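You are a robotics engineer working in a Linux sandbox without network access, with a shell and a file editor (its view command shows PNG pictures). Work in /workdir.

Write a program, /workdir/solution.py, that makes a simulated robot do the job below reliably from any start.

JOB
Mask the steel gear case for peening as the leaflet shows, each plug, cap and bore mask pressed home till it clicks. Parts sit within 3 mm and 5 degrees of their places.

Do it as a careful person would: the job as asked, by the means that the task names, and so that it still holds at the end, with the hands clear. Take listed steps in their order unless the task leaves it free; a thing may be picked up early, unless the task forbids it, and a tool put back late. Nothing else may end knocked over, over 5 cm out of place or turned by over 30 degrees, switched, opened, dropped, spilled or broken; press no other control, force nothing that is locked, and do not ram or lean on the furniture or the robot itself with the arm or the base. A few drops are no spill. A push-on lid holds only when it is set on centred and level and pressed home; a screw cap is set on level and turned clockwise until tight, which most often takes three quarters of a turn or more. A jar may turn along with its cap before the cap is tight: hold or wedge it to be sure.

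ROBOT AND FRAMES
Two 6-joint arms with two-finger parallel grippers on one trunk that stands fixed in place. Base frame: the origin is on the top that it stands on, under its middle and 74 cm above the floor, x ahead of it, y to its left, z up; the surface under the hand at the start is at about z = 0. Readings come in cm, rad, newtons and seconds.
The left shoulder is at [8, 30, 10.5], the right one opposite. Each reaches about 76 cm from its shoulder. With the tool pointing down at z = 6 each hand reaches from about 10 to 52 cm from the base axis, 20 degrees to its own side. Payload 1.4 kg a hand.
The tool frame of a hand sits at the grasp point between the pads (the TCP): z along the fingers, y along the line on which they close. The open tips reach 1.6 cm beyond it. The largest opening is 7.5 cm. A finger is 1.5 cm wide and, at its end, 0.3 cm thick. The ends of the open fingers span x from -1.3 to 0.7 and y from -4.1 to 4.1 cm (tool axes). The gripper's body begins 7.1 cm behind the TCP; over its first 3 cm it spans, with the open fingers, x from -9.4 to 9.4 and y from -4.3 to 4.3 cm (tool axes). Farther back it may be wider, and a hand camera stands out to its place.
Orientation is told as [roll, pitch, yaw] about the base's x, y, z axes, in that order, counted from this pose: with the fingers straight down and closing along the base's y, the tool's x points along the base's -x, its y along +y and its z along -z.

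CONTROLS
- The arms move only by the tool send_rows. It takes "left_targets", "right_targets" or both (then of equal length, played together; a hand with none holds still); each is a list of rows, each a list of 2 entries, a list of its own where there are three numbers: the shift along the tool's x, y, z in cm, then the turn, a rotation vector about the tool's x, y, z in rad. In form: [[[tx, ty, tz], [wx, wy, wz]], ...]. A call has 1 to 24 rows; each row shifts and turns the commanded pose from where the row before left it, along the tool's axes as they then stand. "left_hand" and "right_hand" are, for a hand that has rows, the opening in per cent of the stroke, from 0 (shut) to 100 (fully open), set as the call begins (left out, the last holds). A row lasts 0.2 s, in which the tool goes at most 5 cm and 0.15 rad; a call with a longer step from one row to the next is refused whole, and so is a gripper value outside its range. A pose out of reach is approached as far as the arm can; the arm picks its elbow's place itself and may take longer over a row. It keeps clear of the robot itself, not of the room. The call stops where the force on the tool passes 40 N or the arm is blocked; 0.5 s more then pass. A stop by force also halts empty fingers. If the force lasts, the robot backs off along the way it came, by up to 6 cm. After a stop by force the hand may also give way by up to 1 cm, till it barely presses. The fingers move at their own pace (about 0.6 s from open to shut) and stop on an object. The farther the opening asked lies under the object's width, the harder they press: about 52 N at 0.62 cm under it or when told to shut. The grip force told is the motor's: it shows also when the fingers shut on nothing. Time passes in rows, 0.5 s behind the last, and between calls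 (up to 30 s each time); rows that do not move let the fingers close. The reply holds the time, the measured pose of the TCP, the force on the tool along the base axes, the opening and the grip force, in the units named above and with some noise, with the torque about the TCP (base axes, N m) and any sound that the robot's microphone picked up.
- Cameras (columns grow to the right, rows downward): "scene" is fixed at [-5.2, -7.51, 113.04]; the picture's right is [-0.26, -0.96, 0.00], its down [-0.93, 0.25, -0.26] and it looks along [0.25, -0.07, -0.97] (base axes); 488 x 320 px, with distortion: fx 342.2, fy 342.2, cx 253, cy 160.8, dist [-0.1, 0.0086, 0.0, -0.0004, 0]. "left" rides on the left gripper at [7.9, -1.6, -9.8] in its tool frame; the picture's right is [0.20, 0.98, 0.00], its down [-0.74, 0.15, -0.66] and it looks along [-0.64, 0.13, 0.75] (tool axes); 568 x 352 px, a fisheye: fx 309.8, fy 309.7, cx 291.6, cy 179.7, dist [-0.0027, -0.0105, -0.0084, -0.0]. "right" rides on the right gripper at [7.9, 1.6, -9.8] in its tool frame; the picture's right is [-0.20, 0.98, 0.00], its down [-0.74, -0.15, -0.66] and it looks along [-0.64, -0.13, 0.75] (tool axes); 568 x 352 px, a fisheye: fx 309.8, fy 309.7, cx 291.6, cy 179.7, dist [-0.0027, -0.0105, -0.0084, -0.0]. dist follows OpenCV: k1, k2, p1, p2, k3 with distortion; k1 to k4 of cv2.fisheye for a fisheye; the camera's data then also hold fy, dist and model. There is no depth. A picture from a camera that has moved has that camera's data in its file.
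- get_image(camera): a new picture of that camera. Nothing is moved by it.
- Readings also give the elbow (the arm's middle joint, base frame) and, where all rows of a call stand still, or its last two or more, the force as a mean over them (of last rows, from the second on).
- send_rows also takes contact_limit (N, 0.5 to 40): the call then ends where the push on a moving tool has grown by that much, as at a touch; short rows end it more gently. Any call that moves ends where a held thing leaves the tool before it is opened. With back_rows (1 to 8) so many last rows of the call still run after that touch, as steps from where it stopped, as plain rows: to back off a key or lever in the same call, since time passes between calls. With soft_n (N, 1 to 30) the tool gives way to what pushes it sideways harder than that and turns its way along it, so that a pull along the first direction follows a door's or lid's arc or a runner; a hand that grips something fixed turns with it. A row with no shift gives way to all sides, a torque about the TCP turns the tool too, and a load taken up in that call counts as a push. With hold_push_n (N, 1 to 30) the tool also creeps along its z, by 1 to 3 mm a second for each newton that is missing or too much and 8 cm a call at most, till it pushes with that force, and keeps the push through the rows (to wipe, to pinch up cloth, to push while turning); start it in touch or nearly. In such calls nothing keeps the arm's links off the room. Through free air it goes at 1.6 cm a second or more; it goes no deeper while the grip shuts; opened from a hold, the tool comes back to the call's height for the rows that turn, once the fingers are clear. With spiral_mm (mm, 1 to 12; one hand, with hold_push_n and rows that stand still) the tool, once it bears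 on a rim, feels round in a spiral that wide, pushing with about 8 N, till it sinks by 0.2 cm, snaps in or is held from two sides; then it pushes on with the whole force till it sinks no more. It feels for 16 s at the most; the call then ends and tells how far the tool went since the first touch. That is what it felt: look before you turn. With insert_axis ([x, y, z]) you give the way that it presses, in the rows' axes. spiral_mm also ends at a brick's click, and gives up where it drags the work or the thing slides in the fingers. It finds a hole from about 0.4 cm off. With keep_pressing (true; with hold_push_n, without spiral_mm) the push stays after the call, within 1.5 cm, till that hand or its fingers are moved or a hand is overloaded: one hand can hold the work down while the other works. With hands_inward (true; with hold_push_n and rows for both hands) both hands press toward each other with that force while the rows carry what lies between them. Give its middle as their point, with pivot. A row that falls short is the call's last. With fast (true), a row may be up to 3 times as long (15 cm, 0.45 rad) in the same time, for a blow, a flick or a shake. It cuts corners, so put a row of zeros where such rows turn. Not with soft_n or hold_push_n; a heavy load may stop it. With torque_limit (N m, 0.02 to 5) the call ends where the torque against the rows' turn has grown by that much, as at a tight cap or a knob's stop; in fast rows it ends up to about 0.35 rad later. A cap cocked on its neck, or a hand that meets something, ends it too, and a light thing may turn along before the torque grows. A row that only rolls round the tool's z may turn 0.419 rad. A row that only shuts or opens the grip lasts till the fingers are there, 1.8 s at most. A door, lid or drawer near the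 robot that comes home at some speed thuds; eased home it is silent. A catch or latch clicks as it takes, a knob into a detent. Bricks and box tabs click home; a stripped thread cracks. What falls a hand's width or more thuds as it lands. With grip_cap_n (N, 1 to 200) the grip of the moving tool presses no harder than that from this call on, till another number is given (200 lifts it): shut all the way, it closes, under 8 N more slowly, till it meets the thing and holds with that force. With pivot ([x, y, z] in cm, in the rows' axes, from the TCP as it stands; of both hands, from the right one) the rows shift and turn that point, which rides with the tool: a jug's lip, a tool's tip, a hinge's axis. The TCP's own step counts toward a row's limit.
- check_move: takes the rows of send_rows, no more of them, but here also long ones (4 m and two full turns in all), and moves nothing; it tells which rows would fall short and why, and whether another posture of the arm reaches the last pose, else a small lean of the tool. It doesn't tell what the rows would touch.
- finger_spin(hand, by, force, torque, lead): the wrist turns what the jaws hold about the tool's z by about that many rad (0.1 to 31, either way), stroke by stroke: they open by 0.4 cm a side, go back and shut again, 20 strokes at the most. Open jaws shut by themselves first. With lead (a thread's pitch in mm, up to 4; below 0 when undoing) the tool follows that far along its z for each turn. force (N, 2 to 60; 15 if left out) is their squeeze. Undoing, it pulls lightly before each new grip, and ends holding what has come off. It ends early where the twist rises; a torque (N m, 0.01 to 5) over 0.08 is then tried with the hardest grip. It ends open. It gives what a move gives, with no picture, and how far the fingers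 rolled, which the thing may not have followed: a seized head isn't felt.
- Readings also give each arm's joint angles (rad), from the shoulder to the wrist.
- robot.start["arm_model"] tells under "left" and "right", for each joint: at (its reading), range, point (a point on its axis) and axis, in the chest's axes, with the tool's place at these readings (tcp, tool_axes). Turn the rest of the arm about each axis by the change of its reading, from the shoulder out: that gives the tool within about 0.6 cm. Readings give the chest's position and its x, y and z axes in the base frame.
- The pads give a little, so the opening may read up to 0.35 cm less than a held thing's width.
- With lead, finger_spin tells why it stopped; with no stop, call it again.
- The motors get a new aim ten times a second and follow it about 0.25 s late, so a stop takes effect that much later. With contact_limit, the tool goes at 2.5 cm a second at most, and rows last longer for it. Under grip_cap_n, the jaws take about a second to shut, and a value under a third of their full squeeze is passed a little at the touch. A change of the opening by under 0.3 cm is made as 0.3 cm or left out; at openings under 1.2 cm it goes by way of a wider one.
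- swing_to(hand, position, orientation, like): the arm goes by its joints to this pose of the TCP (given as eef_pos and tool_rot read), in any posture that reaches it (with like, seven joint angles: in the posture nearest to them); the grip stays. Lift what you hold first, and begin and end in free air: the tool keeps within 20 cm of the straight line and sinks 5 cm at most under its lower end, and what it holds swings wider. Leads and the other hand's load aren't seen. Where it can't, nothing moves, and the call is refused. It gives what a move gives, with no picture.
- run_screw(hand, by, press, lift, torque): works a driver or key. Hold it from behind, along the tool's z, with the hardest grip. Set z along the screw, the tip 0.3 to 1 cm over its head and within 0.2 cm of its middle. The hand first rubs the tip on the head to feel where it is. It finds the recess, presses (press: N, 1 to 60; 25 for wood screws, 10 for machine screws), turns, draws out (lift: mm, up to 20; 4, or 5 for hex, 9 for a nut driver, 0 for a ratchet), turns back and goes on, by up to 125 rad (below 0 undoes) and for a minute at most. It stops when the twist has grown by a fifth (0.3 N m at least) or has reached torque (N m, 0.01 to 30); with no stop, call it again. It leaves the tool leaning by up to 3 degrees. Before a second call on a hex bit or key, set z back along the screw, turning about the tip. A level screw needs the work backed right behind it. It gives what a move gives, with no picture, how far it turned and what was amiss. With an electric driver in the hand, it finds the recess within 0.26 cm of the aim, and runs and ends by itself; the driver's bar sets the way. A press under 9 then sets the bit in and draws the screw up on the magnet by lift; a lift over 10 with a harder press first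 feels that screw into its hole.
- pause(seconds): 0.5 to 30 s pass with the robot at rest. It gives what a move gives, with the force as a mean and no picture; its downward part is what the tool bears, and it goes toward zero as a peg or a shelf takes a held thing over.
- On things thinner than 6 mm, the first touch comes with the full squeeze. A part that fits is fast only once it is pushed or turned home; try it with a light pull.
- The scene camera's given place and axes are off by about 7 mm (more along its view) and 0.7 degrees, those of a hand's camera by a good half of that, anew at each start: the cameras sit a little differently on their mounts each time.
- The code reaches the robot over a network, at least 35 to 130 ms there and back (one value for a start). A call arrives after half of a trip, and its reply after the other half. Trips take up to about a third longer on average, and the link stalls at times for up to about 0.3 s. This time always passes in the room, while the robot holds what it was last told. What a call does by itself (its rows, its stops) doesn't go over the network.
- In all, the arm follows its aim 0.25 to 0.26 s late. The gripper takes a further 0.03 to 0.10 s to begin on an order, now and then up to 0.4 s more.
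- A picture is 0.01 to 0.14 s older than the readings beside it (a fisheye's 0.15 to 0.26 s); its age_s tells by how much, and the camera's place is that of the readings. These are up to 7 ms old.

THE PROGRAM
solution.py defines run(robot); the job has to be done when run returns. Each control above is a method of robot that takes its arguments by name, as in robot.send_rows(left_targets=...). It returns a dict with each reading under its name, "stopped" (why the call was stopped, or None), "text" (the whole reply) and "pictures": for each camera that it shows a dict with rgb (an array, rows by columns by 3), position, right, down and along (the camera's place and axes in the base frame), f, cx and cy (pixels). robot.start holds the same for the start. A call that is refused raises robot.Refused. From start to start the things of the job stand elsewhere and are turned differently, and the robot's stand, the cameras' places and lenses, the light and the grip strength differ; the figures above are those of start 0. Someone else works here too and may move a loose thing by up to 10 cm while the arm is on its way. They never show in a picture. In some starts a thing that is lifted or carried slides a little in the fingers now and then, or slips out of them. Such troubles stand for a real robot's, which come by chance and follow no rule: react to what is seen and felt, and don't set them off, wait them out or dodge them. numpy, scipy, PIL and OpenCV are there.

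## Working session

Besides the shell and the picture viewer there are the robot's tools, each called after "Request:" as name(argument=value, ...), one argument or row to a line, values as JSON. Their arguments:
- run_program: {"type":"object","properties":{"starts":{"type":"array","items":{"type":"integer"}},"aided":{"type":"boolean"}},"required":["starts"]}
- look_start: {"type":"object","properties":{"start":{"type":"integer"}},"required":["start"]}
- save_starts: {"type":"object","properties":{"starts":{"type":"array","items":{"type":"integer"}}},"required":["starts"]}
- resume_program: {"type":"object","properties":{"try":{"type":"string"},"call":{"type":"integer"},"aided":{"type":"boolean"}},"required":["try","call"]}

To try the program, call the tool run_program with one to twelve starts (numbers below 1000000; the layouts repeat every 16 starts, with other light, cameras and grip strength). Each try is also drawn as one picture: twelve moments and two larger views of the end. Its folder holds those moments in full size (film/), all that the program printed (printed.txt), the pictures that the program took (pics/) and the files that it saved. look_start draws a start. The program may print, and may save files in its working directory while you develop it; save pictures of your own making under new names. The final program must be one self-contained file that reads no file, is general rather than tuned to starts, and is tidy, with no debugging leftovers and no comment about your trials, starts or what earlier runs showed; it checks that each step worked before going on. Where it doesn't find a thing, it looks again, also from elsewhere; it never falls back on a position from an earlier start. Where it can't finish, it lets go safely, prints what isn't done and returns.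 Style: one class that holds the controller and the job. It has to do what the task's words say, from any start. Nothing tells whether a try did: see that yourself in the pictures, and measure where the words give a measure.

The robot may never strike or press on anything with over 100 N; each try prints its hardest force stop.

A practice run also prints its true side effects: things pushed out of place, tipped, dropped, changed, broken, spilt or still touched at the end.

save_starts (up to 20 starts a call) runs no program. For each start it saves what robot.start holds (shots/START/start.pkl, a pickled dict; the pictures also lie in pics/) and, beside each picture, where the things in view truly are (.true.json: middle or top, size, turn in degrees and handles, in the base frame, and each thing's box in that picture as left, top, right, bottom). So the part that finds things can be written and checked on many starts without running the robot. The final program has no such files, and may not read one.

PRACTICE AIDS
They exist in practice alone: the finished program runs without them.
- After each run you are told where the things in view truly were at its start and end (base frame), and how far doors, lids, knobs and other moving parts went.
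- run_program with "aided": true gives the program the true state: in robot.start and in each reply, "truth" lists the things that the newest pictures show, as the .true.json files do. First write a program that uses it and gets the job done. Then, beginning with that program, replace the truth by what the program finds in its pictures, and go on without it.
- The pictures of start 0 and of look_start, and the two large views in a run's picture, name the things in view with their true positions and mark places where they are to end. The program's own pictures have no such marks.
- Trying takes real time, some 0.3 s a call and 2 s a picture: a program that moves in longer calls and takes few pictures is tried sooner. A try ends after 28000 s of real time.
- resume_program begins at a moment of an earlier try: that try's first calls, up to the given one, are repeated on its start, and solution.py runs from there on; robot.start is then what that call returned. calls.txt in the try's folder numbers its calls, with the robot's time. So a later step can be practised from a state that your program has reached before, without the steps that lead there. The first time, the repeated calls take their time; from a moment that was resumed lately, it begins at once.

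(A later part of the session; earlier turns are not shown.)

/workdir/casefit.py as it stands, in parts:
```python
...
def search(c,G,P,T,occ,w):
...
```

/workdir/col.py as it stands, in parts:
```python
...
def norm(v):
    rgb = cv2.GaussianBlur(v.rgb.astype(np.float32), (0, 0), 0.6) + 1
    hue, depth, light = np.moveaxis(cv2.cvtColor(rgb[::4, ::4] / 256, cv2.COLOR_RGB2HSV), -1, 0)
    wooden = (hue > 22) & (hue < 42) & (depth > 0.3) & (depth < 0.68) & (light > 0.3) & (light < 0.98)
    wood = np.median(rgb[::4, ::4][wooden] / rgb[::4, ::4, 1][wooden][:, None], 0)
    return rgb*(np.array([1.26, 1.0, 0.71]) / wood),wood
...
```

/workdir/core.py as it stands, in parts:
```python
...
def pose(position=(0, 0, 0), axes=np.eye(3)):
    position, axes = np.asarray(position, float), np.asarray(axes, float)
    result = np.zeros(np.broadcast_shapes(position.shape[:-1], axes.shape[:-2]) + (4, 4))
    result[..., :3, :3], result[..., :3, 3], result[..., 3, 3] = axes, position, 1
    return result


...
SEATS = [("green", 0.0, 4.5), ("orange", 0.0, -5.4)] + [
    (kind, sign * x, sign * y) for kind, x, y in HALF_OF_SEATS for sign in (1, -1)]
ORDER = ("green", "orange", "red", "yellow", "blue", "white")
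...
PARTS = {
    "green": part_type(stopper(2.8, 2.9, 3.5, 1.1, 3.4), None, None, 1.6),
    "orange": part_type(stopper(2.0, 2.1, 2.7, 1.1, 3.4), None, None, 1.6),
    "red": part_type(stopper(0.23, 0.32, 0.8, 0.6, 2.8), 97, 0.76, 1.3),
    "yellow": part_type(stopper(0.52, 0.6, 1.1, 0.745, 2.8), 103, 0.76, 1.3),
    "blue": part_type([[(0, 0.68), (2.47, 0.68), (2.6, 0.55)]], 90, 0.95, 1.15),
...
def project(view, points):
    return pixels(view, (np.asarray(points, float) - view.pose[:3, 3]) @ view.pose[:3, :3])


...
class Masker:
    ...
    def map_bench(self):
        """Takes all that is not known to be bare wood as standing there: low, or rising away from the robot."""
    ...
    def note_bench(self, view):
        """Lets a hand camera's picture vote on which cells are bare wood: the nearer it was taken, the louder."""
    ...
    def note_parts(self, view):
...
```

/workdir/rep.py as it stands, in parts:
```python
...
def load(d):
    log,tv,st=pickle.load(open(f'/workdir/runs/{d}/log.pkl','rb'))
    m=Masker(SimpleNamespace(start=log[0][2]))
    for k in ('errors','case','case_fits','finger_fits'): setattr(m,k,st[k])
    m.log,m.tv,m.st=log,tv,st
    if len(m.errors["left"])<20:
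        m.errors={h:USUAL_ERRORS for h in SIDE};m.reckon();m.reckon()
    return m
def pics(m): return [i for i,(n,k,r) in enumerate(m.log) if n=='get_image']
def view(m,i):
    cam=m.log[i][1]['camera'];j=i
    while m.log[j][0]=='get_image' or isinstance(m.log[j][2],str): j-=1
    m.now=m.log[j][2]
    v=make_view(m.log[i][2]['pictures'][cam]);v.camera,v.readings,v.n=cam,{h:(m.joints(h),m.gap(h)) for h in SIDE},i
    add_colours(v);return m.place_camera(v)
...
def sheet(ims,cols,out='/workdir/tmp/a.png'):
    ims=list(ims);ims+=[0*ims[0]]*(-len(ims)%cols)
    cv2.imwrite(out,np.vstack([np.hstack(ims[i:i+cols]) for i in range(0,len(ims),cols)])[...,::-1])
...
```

```bash
cd /workdir && cat > t50.py <<'E'
import re,glob,collections,numpy as np
S=collections.defaultdict(list)
for f in sorted(glob.glob('runs/01[68]*/notes.txt')):
    last=None;inpick=False
    for l in open(f):
        if '] pick' in l: inpick=True
        m=re.match(r'\s+track (\d+) (\w+) 0.1 share ([\d.]+) hits (\d+)',l)
        if m: last=(m[2],float(m[3]),int(m[4]),f[5:16],m[1])
        if '   shut' in l and inpick and last: S[last[0]].append(last[1:]);inpick=False
for k,v in S.items():
    v.sort();print(k,len(v),v[:6])
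E
python3 t50.py; cat > t51.py <<'E'
from rep import *
m=load('018_start36')
ims=[]
for n in (1432,1438):
    v=view(m,n);im=v.rgb.copy();c=project(v,[61,30.2,2.8]);cv2.circle(im,tuple(c.astype(int)),25,(255,0,255),1);ims.append(im)
sheet(ims,2)
E
python3 t51.py; grep -n "^case" runs/018_start36/notes.txt | cut -c1-900; grep -n "white" runs/018_start36/notes.txt | grep '\] '
```

```text
green 35 [(0.75, 79, '016_start31', '684'), (0.78, 80, '018_start39', '89'), (0.78, 84, '016_start31', '2579'), (0.79, 84, '016_start31', '919'), (0.8, 82, '018_start33', '109'), (0.8, 85, '016_start31', '1156')]
orange 14 [(0.81, 88, '018_start39', '162'), (0.87, 97, '018_start33', '146'), (0.88, 100, '018_start44', '137'), (0.91, 90, '018_start41', '158'), (0.91, 98, '016_start27', '121'), (0.91, 100, '016_start26', '116')]
red 159 [(0.68, 43, '016_start18', '802'), (0.76, 48, '016_start19', '358'), (0.78, 54, '016_start19', '491'), (0.78, 56, '016_start22', '601'), (0.82, 59, '016_start18', '366'), (0.89, 55, '018_start35', '564')]
yellow 101 [(0.51, 35, '018_start36', '1014'), (0.55, 31, '016_start18', '1577'), (0.63, 50, '016_start26', '728'), (0.72, 46, '018_start33', '1018'), (0.73, 53, '016_start27', '896'), (0.76, 42, '018_start33', '1112')]
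blue 110 [(0.6, 43, '016_start29', '2332'), (0.85, 56, '018_start44', '1450'), (0.88, 52, '018_start41', '1053'), (0.88, 69, '016_start27', '1377'), (0.89, 64, '016_start18', '1719'), (0.91, 63, '018_start41', '1143')]
white 26 [(0.54, 33, '018_start35', '1408'), (0.77, 47, '018_start33', '1646'), (0.82, 53, '016_start22', '1575'), (0.85, 50, '018_start35', '1498'), (0.85, 52, '018_start44', '1718'), (0.85, 52, '018_start44', '1845')]
16:case [ 32.86 -15.85   0.  ] [('blue', [43.0, 10.0], 1.0), ('blue', [40.0, 17.0], 0.99), ('blue', [22.0, -29.0], 1.0), ('blue', [20.0, -25.0], 1.0), ('blue', [38.0, 15.0], 0.94), ('green', [45.0, 21.0], 0.94), ('orange', [21.0, -63.0], 1.0), ('red', [46.0, -3.0], 1.0), ('red', [47.0, -27.0], 0.99), ('red', [46.0, -49.0], 0.99), ('red', [31.0, 25.0], 1.0), ('red', [25.0, -33.0], 1.0), ('red', [19.0, -18.0], 1.0), ('white', [21.0, 4.0], 0.94), ('white', [20.0, -33.0], 0.98), ('white', [60.0, 31.0], 0.94), ('white', [7.0, 52.0], 0.56), ('white', [12.0, 52.0], 0.39), ('yellow', [47.0, -15.0], 0.92), ('yellow', [17.0, 28.0], 0.96), ('yellow', [18.0, 11.0], 0.98), ('yellow', [18.0, -55.0], 0.99)]
16:case [ 32.86 -15.85   0.  ] [('blue', [43.0, 10.0], 1.0), ('blue', [40.0, 17.0], 0.99), ('blue', [22.0, -29.0], 1.0), ('blue', [20.0, -25.0], 1.0), ('blue', [38.0, 15.0], 0.94), ('green', [45.0, 21.0], 0.94), ('orange', [21.0, -63.0], 1.0), ('red', [46.0, -3.0], 1.0), ('red', [47.0, -27.0], 0.99), ('red', [46.0, -49.0], 0.99), ('red', [31.0, 25.0], 1.0), ('red', [25.0, -33.0], 1.0), ('red', [19.0, -18.0], 1.0), ('white', [21.0, 4.0], 0.94), ('white', [20.0, -33.0], 0.98), ('white', [60.0, 31.0], 0.94), ('white', [7.0, 52.0], 0.56), ('white', [12.0, 52.0], 0.39), ('yellow', [47.0, -15.0], 0.92), ('yellow', [17.0, 28.0], 0.96), ('yellow', [18.0, 11.0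], 0.98), ('yellow', [18.0, -55.0], 0.99)]
893:[1379 t=1634 real=1928] fetch white
894:[1379 t=1634 real=1928] examine ('white', array([ 20.21, -33.24,   1.6 ]))
895:   track 1384 white 0.15 share 1.00 hits 41 sq 1.00 moved [ 0.05  0.04 -0.03] turn 5 mid [ 20.04 -33.35   0.87] tilt 5
896:   track 1384 white 0.15 share 1.00 hits 41 sq 1.00 moved [-0.01 -0.01 -0.04] turn 1 mid [ 19.96 -33.42   0.86] tilt 179
897:   track 1384 white 0.15 share 0.52 hits 27 sq 1.00 moved [-0.2  -0.03 -0.02] turn 5 mid [ 19.84 -33.38   0.78] tilt 95
898:   track 1384 white 0.15 share 0.51 hits 26 sq 1.00 moved [-0.01  0.05 -0.03] turn 5 mid [ 20.25 -33.16   1.16] tilt 45
900:   track 1384 white 0.1 share 0.88 hits 37 sq 1.00 moved [-0.01 -0.   -0.04] turn 2 mid [ 20.02 -33.35   0.86] tilt 2
901:[1384 t=1638 real=1931] pick ('white', array([ 20.02, -33.35,   0.86]))
903:   track 1390 white 0.15 share 0.98 hits 57 sq 1.00 moved [0.1  0.04 0.07] turn 6 mid [ 20.12 -33.32   0.93] tilt 8
905:   track 1390 white 0.1 share 0.97 hits 57 sq 1.00 moved [ 0.05  0.06 -0.06] turn 1 mid [ 20.18 -33.24   0.84] tilt 1
911:   track 1400 white 0.03 share 0.96 hits 27 sq 0.82 moved [ 0.03 -0.01  0.01] turn 1 mid [ 37.77 -32.37   7.48] tilt 1
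916:   track 1407 white 0.03 share 0.84 hits 31 sq 1.00 moved [ 0.03 -0.    0.01] turn 1 mid [ 37.98 -32.26   5.51] tilt 1
917:   track 1407 white 0.15 share 0.92 hits 34 sq 1.00 moved [ 0.05 -0.02 -0.03] turn 5 mid [ 38.   -32.27   5.47] tilt 5
918:   track 1407 white 0.15 share 0.92 hits 33 sq 1.00 moved [ 0.09 -0.    0.07] turn 9 mid [ 37.94 -32.29   5.52] tilt 8
919:   track 1407 white 0.15 share 0.87 hits 33 sq 1.00 moved [ 0.09 -0.   -0.18] turn 8 mid [ 38.16 -32.23   5.34] tilt 9
924:   track 1410 white 0.03 share 0.89 hits 33 sq 1.00 moved [ 0.02 -0.01 -0.  ] turn 1 mid [ 38.01 -32.32   5.48] tilt 1
929:   track 1414 white 0.03 share 0.92 hits 33 sq 1.00 moved [ 0.03 -0.02  0.  ] turn 1 mid [ 38.03 -32.29   5.48] tilt 1
936:   track 1422 white 0.15 share 0.92 hits 57 sq 1.00 moved [-0.   -0.02 -0.09] turn 1 mid [ 38.01 -32.3    3.81] tilt 1
938:[1422 t=1693 real=1985] fetch white
939:[1422 t=1693 real=1985] examine ('white', array([60.2 , 30.54,  1.6 ]))
940:   track 1432 white 0.15 share 0.33 hits 13 sq 1.00 moved [ 0.08 -0.03  0.02] turn 6 mid [61.34 30.1   1.21] tilt 43
941:   track 1432 white 0.15 share 0.50 hits 20 sq 1.00 moved [-0.03 -0.18 -0.03] turn 6 mid [61.17 30.04  1.06] tilt 138
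942:   track 1432 white 0.15 share 0.56 hits 24 sq 1.00 moved [ 0.34 -0.05  0.07] turn 4 mid [61.08 30.2   2.76] tilt 135
943:   track 1432 white 0.15 share 0.56 hits 24 sq 1.00 moved [ 0.19 -0.01  0.05] turn 3 mid [61.   30.21  2.84] tilt 47
945:   track 1432 white 0.1 share 0.50 hits 21 sq 1.00 moved [-0.07 -0.01 -0.02] turn 2 mid [60.99 30.2   2.78] tilt 44
946:[1432 t=1700 real=1992] pick ('white', array([60.99, 30.2 ,  2.78]))
948:   track 1438 white 0.15 share 0.48 hits 29 sq 1.00 moved [0.09 0.19 0.3 ] turn 6 mid [61.08 30.39  3.08] tilt 40
951:[1438 t=1704 real=1996] fetch white
952:[1438 t=1704 real=1996] examine ('white', array([20.92,  4.19,  1.6 ]))
953:   track 1443 white 0.15 share 1.00 hits 41 sq 1.00 moved [-0.02  0.01  0.03] turn 1 mid [20.6   3.95  0.93] tilt 1
954:   track 1443 white 0.15 share 0.67 hits 29 sq 1.00 moved [-0.08 -0.   -0.01] turn 5 mid [20.57  3.94  0.89] tilt 175
955:   track 1443 white 0.15 share 0.46 hits 24 sq 1.00 moved [ 0.03 -0.19 -0.  ] turn 4 mid [20.55  3.74  0.8 ] tilt 94
956:   track 1443 white 0.15 share 0.67 hits 34 sq 1.00 moved [-0.06 -0.   -0.06] turn 7 mid [20.24  3.86  1.14] tilt 42
958:   track 1443 white 0.1 share 0.72 hits 31 sq 1.00 moved [-0.03 -0.02 -0.04] turn 1 mid [20.57  3.93  0.86] tilt 1
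959:[1443 t=1707 real=1999] pick ('white', array([20.57,  3.93,  0.86]))
961:   track 1452 white 0.15 share 0.95 hits 55 sq 1.00 moved [ 0.14 -0.04  0.04] turn 9 mid [20.71  3.89  0.9 ] tilt 8
963:   track 1452 white 0.1 share 0.93 hits 55 sq 1.00 moved [ 0.04  0.03 -0.04] turn 1 mid [20.74  3.93  0.86] tilt 1
969:   track 1463 white 0.03 share 0.65 hits 20 sq 0.77 moved [-0.03 -0.   -0.03] turn 0 mid [35.67 -8.97  6.75] tilt 1
970:   track 1463 white 0.15 share 0.94 hits 31 sq 0.77 moved [-0.02 -0.01 -0.12] turn 8 mid [35.68 -8.98  6.66] tilt 7
971:   track 1463 white 0.15 share 0.91 hits 29 sq 0.77 moved [-0.05 -0.   -0.04] turn 8 mid [35.61 -8.96  6.72] tilt 9
972:   track 1463 white 0.15 share 0.65 hits 20 sq 0.77 moved [ 0.01 -0.01 -0.12] turn 14 mid [35.75 -8.98  6.66] tilt 4
977:   track 1470 white 0.03 share 0.90 hits 28 sq 0.77 moved [ 0.01 -0.01  0.01] turn 0 mid [35.75 -8.77  6.49] tilt 2
982:   track 1477 white 0.03 share 0.85 hits 33 sq 0.98 moved [ 0.   -0.02  0.01] turn 0 mid [35.83 -8.85  5.43] tilt 2
983:   track 1477 white 0.15 share 0.85 hits 33 sq 0.98 moved [ 0.02 -0.01 -0.01] turn 2 mid [35.84 -8.84  5.41] tilt 1
984:   track 1477 white 0.15 share 0.84 hits 32 sq 0.98 moved [-0.03 -0.01  0.06] turn 16 mid [35.79 -8.84  5.46] tilt 3
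985:   track 1477 white 0.15 share 0.90 hits 35 sq 0.98 moved [ 0.06 -0.01 -0.07] turn 12 mid [35.89 -8.84  5.37] tilt 3
990:   track 1481 white 0.03 share 0.88 hits 35 sq 0.98 moved [ 0.   -0.01  0.01] turn 0 mid [35.79 -8.88  5.42] tilt 2
995:   track 1484 white 0.03 share 0.79 hits 31 sq 0.98 moved [ 0.   -0.03  0.01] turn 0 mid [35.74 -8.92  5.41] tilt 2
996:   track 1484 white 0.15 share 0.86 hits 32 sq 0.98 moved [ 0.01 -0.02  0.  ] turn 2 mid [35.75 -8.92  5.4 ] tilt 1
997:   track 1484 white 0.15 share 0.82 hits 31 sq 0.98 moved [-0.04 -0.03  0.07] turn 15 mid [35.7  -8.93  5.46] tilt 3
998:   track 1484 white 0.15 share 0.90 hits 35 sq 0.98 moved [ 0.04 -0.02 -0.04] turn 13 mid [35.78 -8.92  5.38] tilt 3
1005:   track 1496 white 0.15 share 1.00 hits 59 sq 1.00 moved [-0.08  0.05 -0.04] turn 1 mid [35.62 -8.77  3.86] tilt 1
```

View /workdir/tmp/a.png

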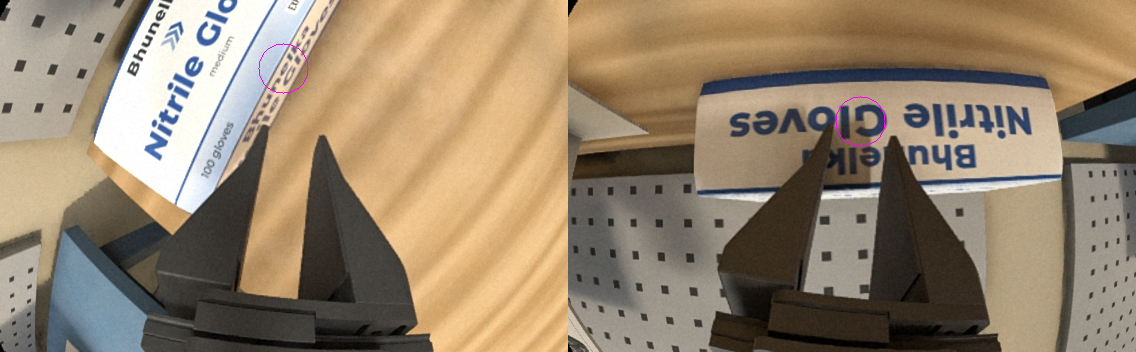

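```bash
cd /workdir && cat > t52.py <<'E'
from rep import *
import glob,re
from multiprocessing import Pool
def one(d):
    m=load(d);txt=open(f'runs/{d}/notes.txt').read()
    mm=re.search(r'\[(\d+) t=\S+ real=\S+\] fetch',txt)
    if not mm: return ''
    end=int(mm[1]);vs=[view(m,i) for i in pics(m) if i<=end]
    m.case=m.case if 'not where it was' not in txt else pose(np.r_[[float(x) for x in re.search(r'^case \[([^\]]*)\]',txt,re.M)[1].split()]],m.case[:3,:3])
    for v in vs: m.note_bench(v)
    m.map_bench();C=[]
    for v in vs:
        m.parts=[];m.note_parts(v)
        for p in m.parts:
            k=[c for c in C if c[0]==p.kind and np.linalg.norm(c[1]-p.spot)<1.4+PARTS[p.kind].radius]
            if k:
                if p.worth>max(k[0][2]): k[0][1]=p.spot
                k[0][2].append(p.worth)
            else: C.append([p.kind,p.spot,[p.worth]])
    out=d+'\n'
    for kind in ORDER:
        cs=sorted([c for c in C if c[0]==kind],key=lambda c:-sum(c[2]));need=sum(s[0]==kind for s in SEATS)
        if len(cs)!=need: out+='  %s '%kind+' '.join('(%d,%d) %.2f/%.1f/%d'%(c[1][0],c[1][1],max(c[2]),sum(c[2]),len(c[2]))+(' ||' if i==need-1 else '') for i,c in enumerate(cs) if i>=need-2)+'\n'
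    return out
ds=[d[5:] for d in sorted(glob.glob('runs/01[68]_*'))]
with Pool(2) as p: print(''.join(p.map(one,ds)))
E
nproc; OMP_NUM_THREADS=1 python3 t52.py
```

```text
2
016_start16
  red (5,-47) 1.00/2.0/2 (27,-68) 1.00/2.0/2 || (28,-65) 0.37/0.7/2 (14,-9) 0.37/0.7/2 (16,-17) 0.36/0.7/2 (33,-68) 0.34/0.7/2 (6,-45) 0.33/0.7/2
  yellow (44,-55) 0.93/2.8/3 (47,-62) 0.93/2.8/3 || (41,11) 0.39/0.8/2 (45,-53) 0.39/0.8/2 (49,-60) 0.38/0.7/2
  blue (38,14) 1.00/3.0/3 (24,-60) 0.97/1.9/2 || (37,0) 0.35/0.7/2
  white (31,-61) 0.97/1.9/2 (8,38) 0.82/1.3/3 || (30,21) 0.98/1.0/1 (31,24) 0.35/0.7/2 (32,-59) 0.23/0.4/2 (15,42) 0.30/0.3/1
016_start18
  red (21,-52) 1.00/3.0/3 (53,-61) 1.00/2.0/2 || (51,-59) 0.40/0.8/2
  yellow (43,-66) 0.97/1.9/2 (33,-71) 0.94/1.8/2 || (42,-64) 0.36/0.7/2 (31,-69) 0.35/0.7/2
  blue (44,-47) 1.00/5.3/6 (41,5) 1.00/3.5/5 || (42,-45) 0.30/0.6/2
  white (40,11) 0.98/3.5/5 (27,-70) 1.00/2.9/3 || (25,-68) 0.40/0.8/2 (40,49) 0.61/0.6/1 (29,50) 0.41/0.4/1 (7,40) 0.19/0.2/1
016_start19
  orange (36,-45) 1.00/6.3/8 || (36,-44) 0.91/0.9/1
  red (44,7) 1.00/2.0/2 (41,18) 1.00/1.0/1 || (46,-55) 0.40/0.8/2 (43,15) 0.40/0.8/2 (46,4) 0.40/0.8/2 (28,-68) 0.38/0.8/2 (14,-32) 0.31/0.6/2
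  yellow (44,-66) 0.94/3.8/5 (25,22) 0.93/2.8/3 || (17,-23) 0.38/0.8/2 (44,-12) 0.37/0.7/2 (27,19) 0.34/0.7/2 (47,-69) 0.32/0.6/2
  blue (42,0) 1.00/2.2/3 (15,-52) 0.99/2.0/2 || (17,-56) 0.39/0.8/2 (36,-12) 0.36/0.7/2 (44,-2) 0.35/0.7/2 (45,-27) 0.34/0.7/2 (38,46) 0.15/0.2/1
  white (19,4) 0.97/3.6/4 (18,-63) 0.99/2.9/3 || (20,-67) 0.39/0.8/2 (21,1) 0.37/0.7/2 (35,-41) 0.26/0.5/2 (60,14) 0.16/0.2/1
016_start22
  white (31,-9) 0.99/5.1/7 (14,-31) 0.90/3.8/5 || (24,49) 0.52/0.9/2 (44,-21) 0.72/0.7/1 (28,49) 0.22/0.2/1
016_start26
  white (38,-13) 0.96/2.8/4 (38,26) 0.99/1.8/2 || (37,25) 0.95/1.0/1
016_start27
  white (33,-31) 0.99/3.7/5 (40,46) 0.97/2.9/5 || (56,-14) 0.99/1.0/1 (5,-51) 0.57/0.6/1 (20,-54) 0.17/0.2/1
016_start29
  blue (29,24) 1.00/2.4/4 (21,13) 0.82/2.3/4 || (21,12) 0.78/0.8/1
016_start31
  white (24,8) 0.98/3.4/4 (43,-55) 0.98/2.9/3 || (59,31) 0.33/0.3/1 (60,22) 0.15/0.2/1
018_start33
  white (21,20) 0.98/3.5/5 (44,-38) 0.92/3.1/5 || (34,67) 0.21/0.4/2 (26,-47) 0.17/0.2/1
018_start35
  red (44,7) 1.00/3.7/5 (26,-64) 1.00/2.0/2 || (28,-64) 0.39/0.8/2
  yellow (45,-65) 0.99/3.5/5 (25,22) 0.94/3.5/5 || (44,-65) 0.97/1.9/2
  blue (42,0) 1.00/2.9/5 (15,-52) 0.99/2.7/4 || (17,-52) 0.40/0.8/2
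  white (18,4) 0.89/2.3/4 (19,-63) 1.00/2.2/4 || (18,-63) 1.00/1.0/1 (55,-46) 0.47/0.5/1
018_start36
  red (45,-48) 0.99/3.8/5 (18,-18) 1.00/2.8/4 || (45,-2) 0.92/0.9/1 (33,25) 0.40/0.8/2
  blue (42,9) 1.00/3.6/5 (39,16) 0.99/2.4/4 || (42,10) 0.99/2.0/2 (38,17) 0.99/1.4/2 (38,15) 0.94/0.9/1
  white (20,-33) 0.98/7.4/10 (20,4) 0.94/2.1/4 || (60,30) 0.94/0.9/1 (7,51) 0.56/0.6/1 (12,51) 0.39/0.4/1
018_start37
  blue (27,-66) 1.00/2.6/4 (33,-47) 0.79/1.5/2 || (27,-66) 1.00/1.0/1 (36,45) 0.93/0.9/1 (33,-44) 0.37/0.7/2 (60,16) 0.34/0.3/1
  white (19,-40) 0.99/2.9/3 (45,-3) 0.98/2.5/4 || (52,-30) 0.83/0.8/1 (31,62) 0.23/0.2/1 (26,-51) 0.18/0.2/1
018_start39
  blue (16,4) 0.99/3.6/5 (25,-58) 0.92/3.3/4 || (59,21) 0.57/0.6/1
  white (16,-19) 0.99/5.7/8 (24,-42) 0.98/2.4/3 || (12,45) 0.22/0.2/1
018_start41
  red (50,-50) 0.99/2.2/3 (43,-57) 1.00/2.0/2 || (46,-13) 0.36/0.7/2 (46,-38) 0.30/0.6/2 (49,-47) 0.25/0.5/2 (42,-54) 0.21/0.4/2
  blue (42,2) 1.00/3.0/3 (21,0) 0.99/2.3/3 || (41,4) 0.24/0.5/2 (62,13) 0.25/0.3/1
  white (41,-2) 0.86/1.7/3 (23,-70) 1.00/1.0/1 || (40,0) 0.32/0.6/2 (2,-15) 0.32/0.3/1 (63,-48) 0.28/0.3/1 (1,50) 0.28/0.3/1 (16,42) 0.27/0.3/1
018_start44
  white (18,3) 0.92/3.7/6 (34,-66) 0.94/2.4/4 || (51,-8) 0.32/0.3/1 (1,-34) 0.15/0.2/1
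```

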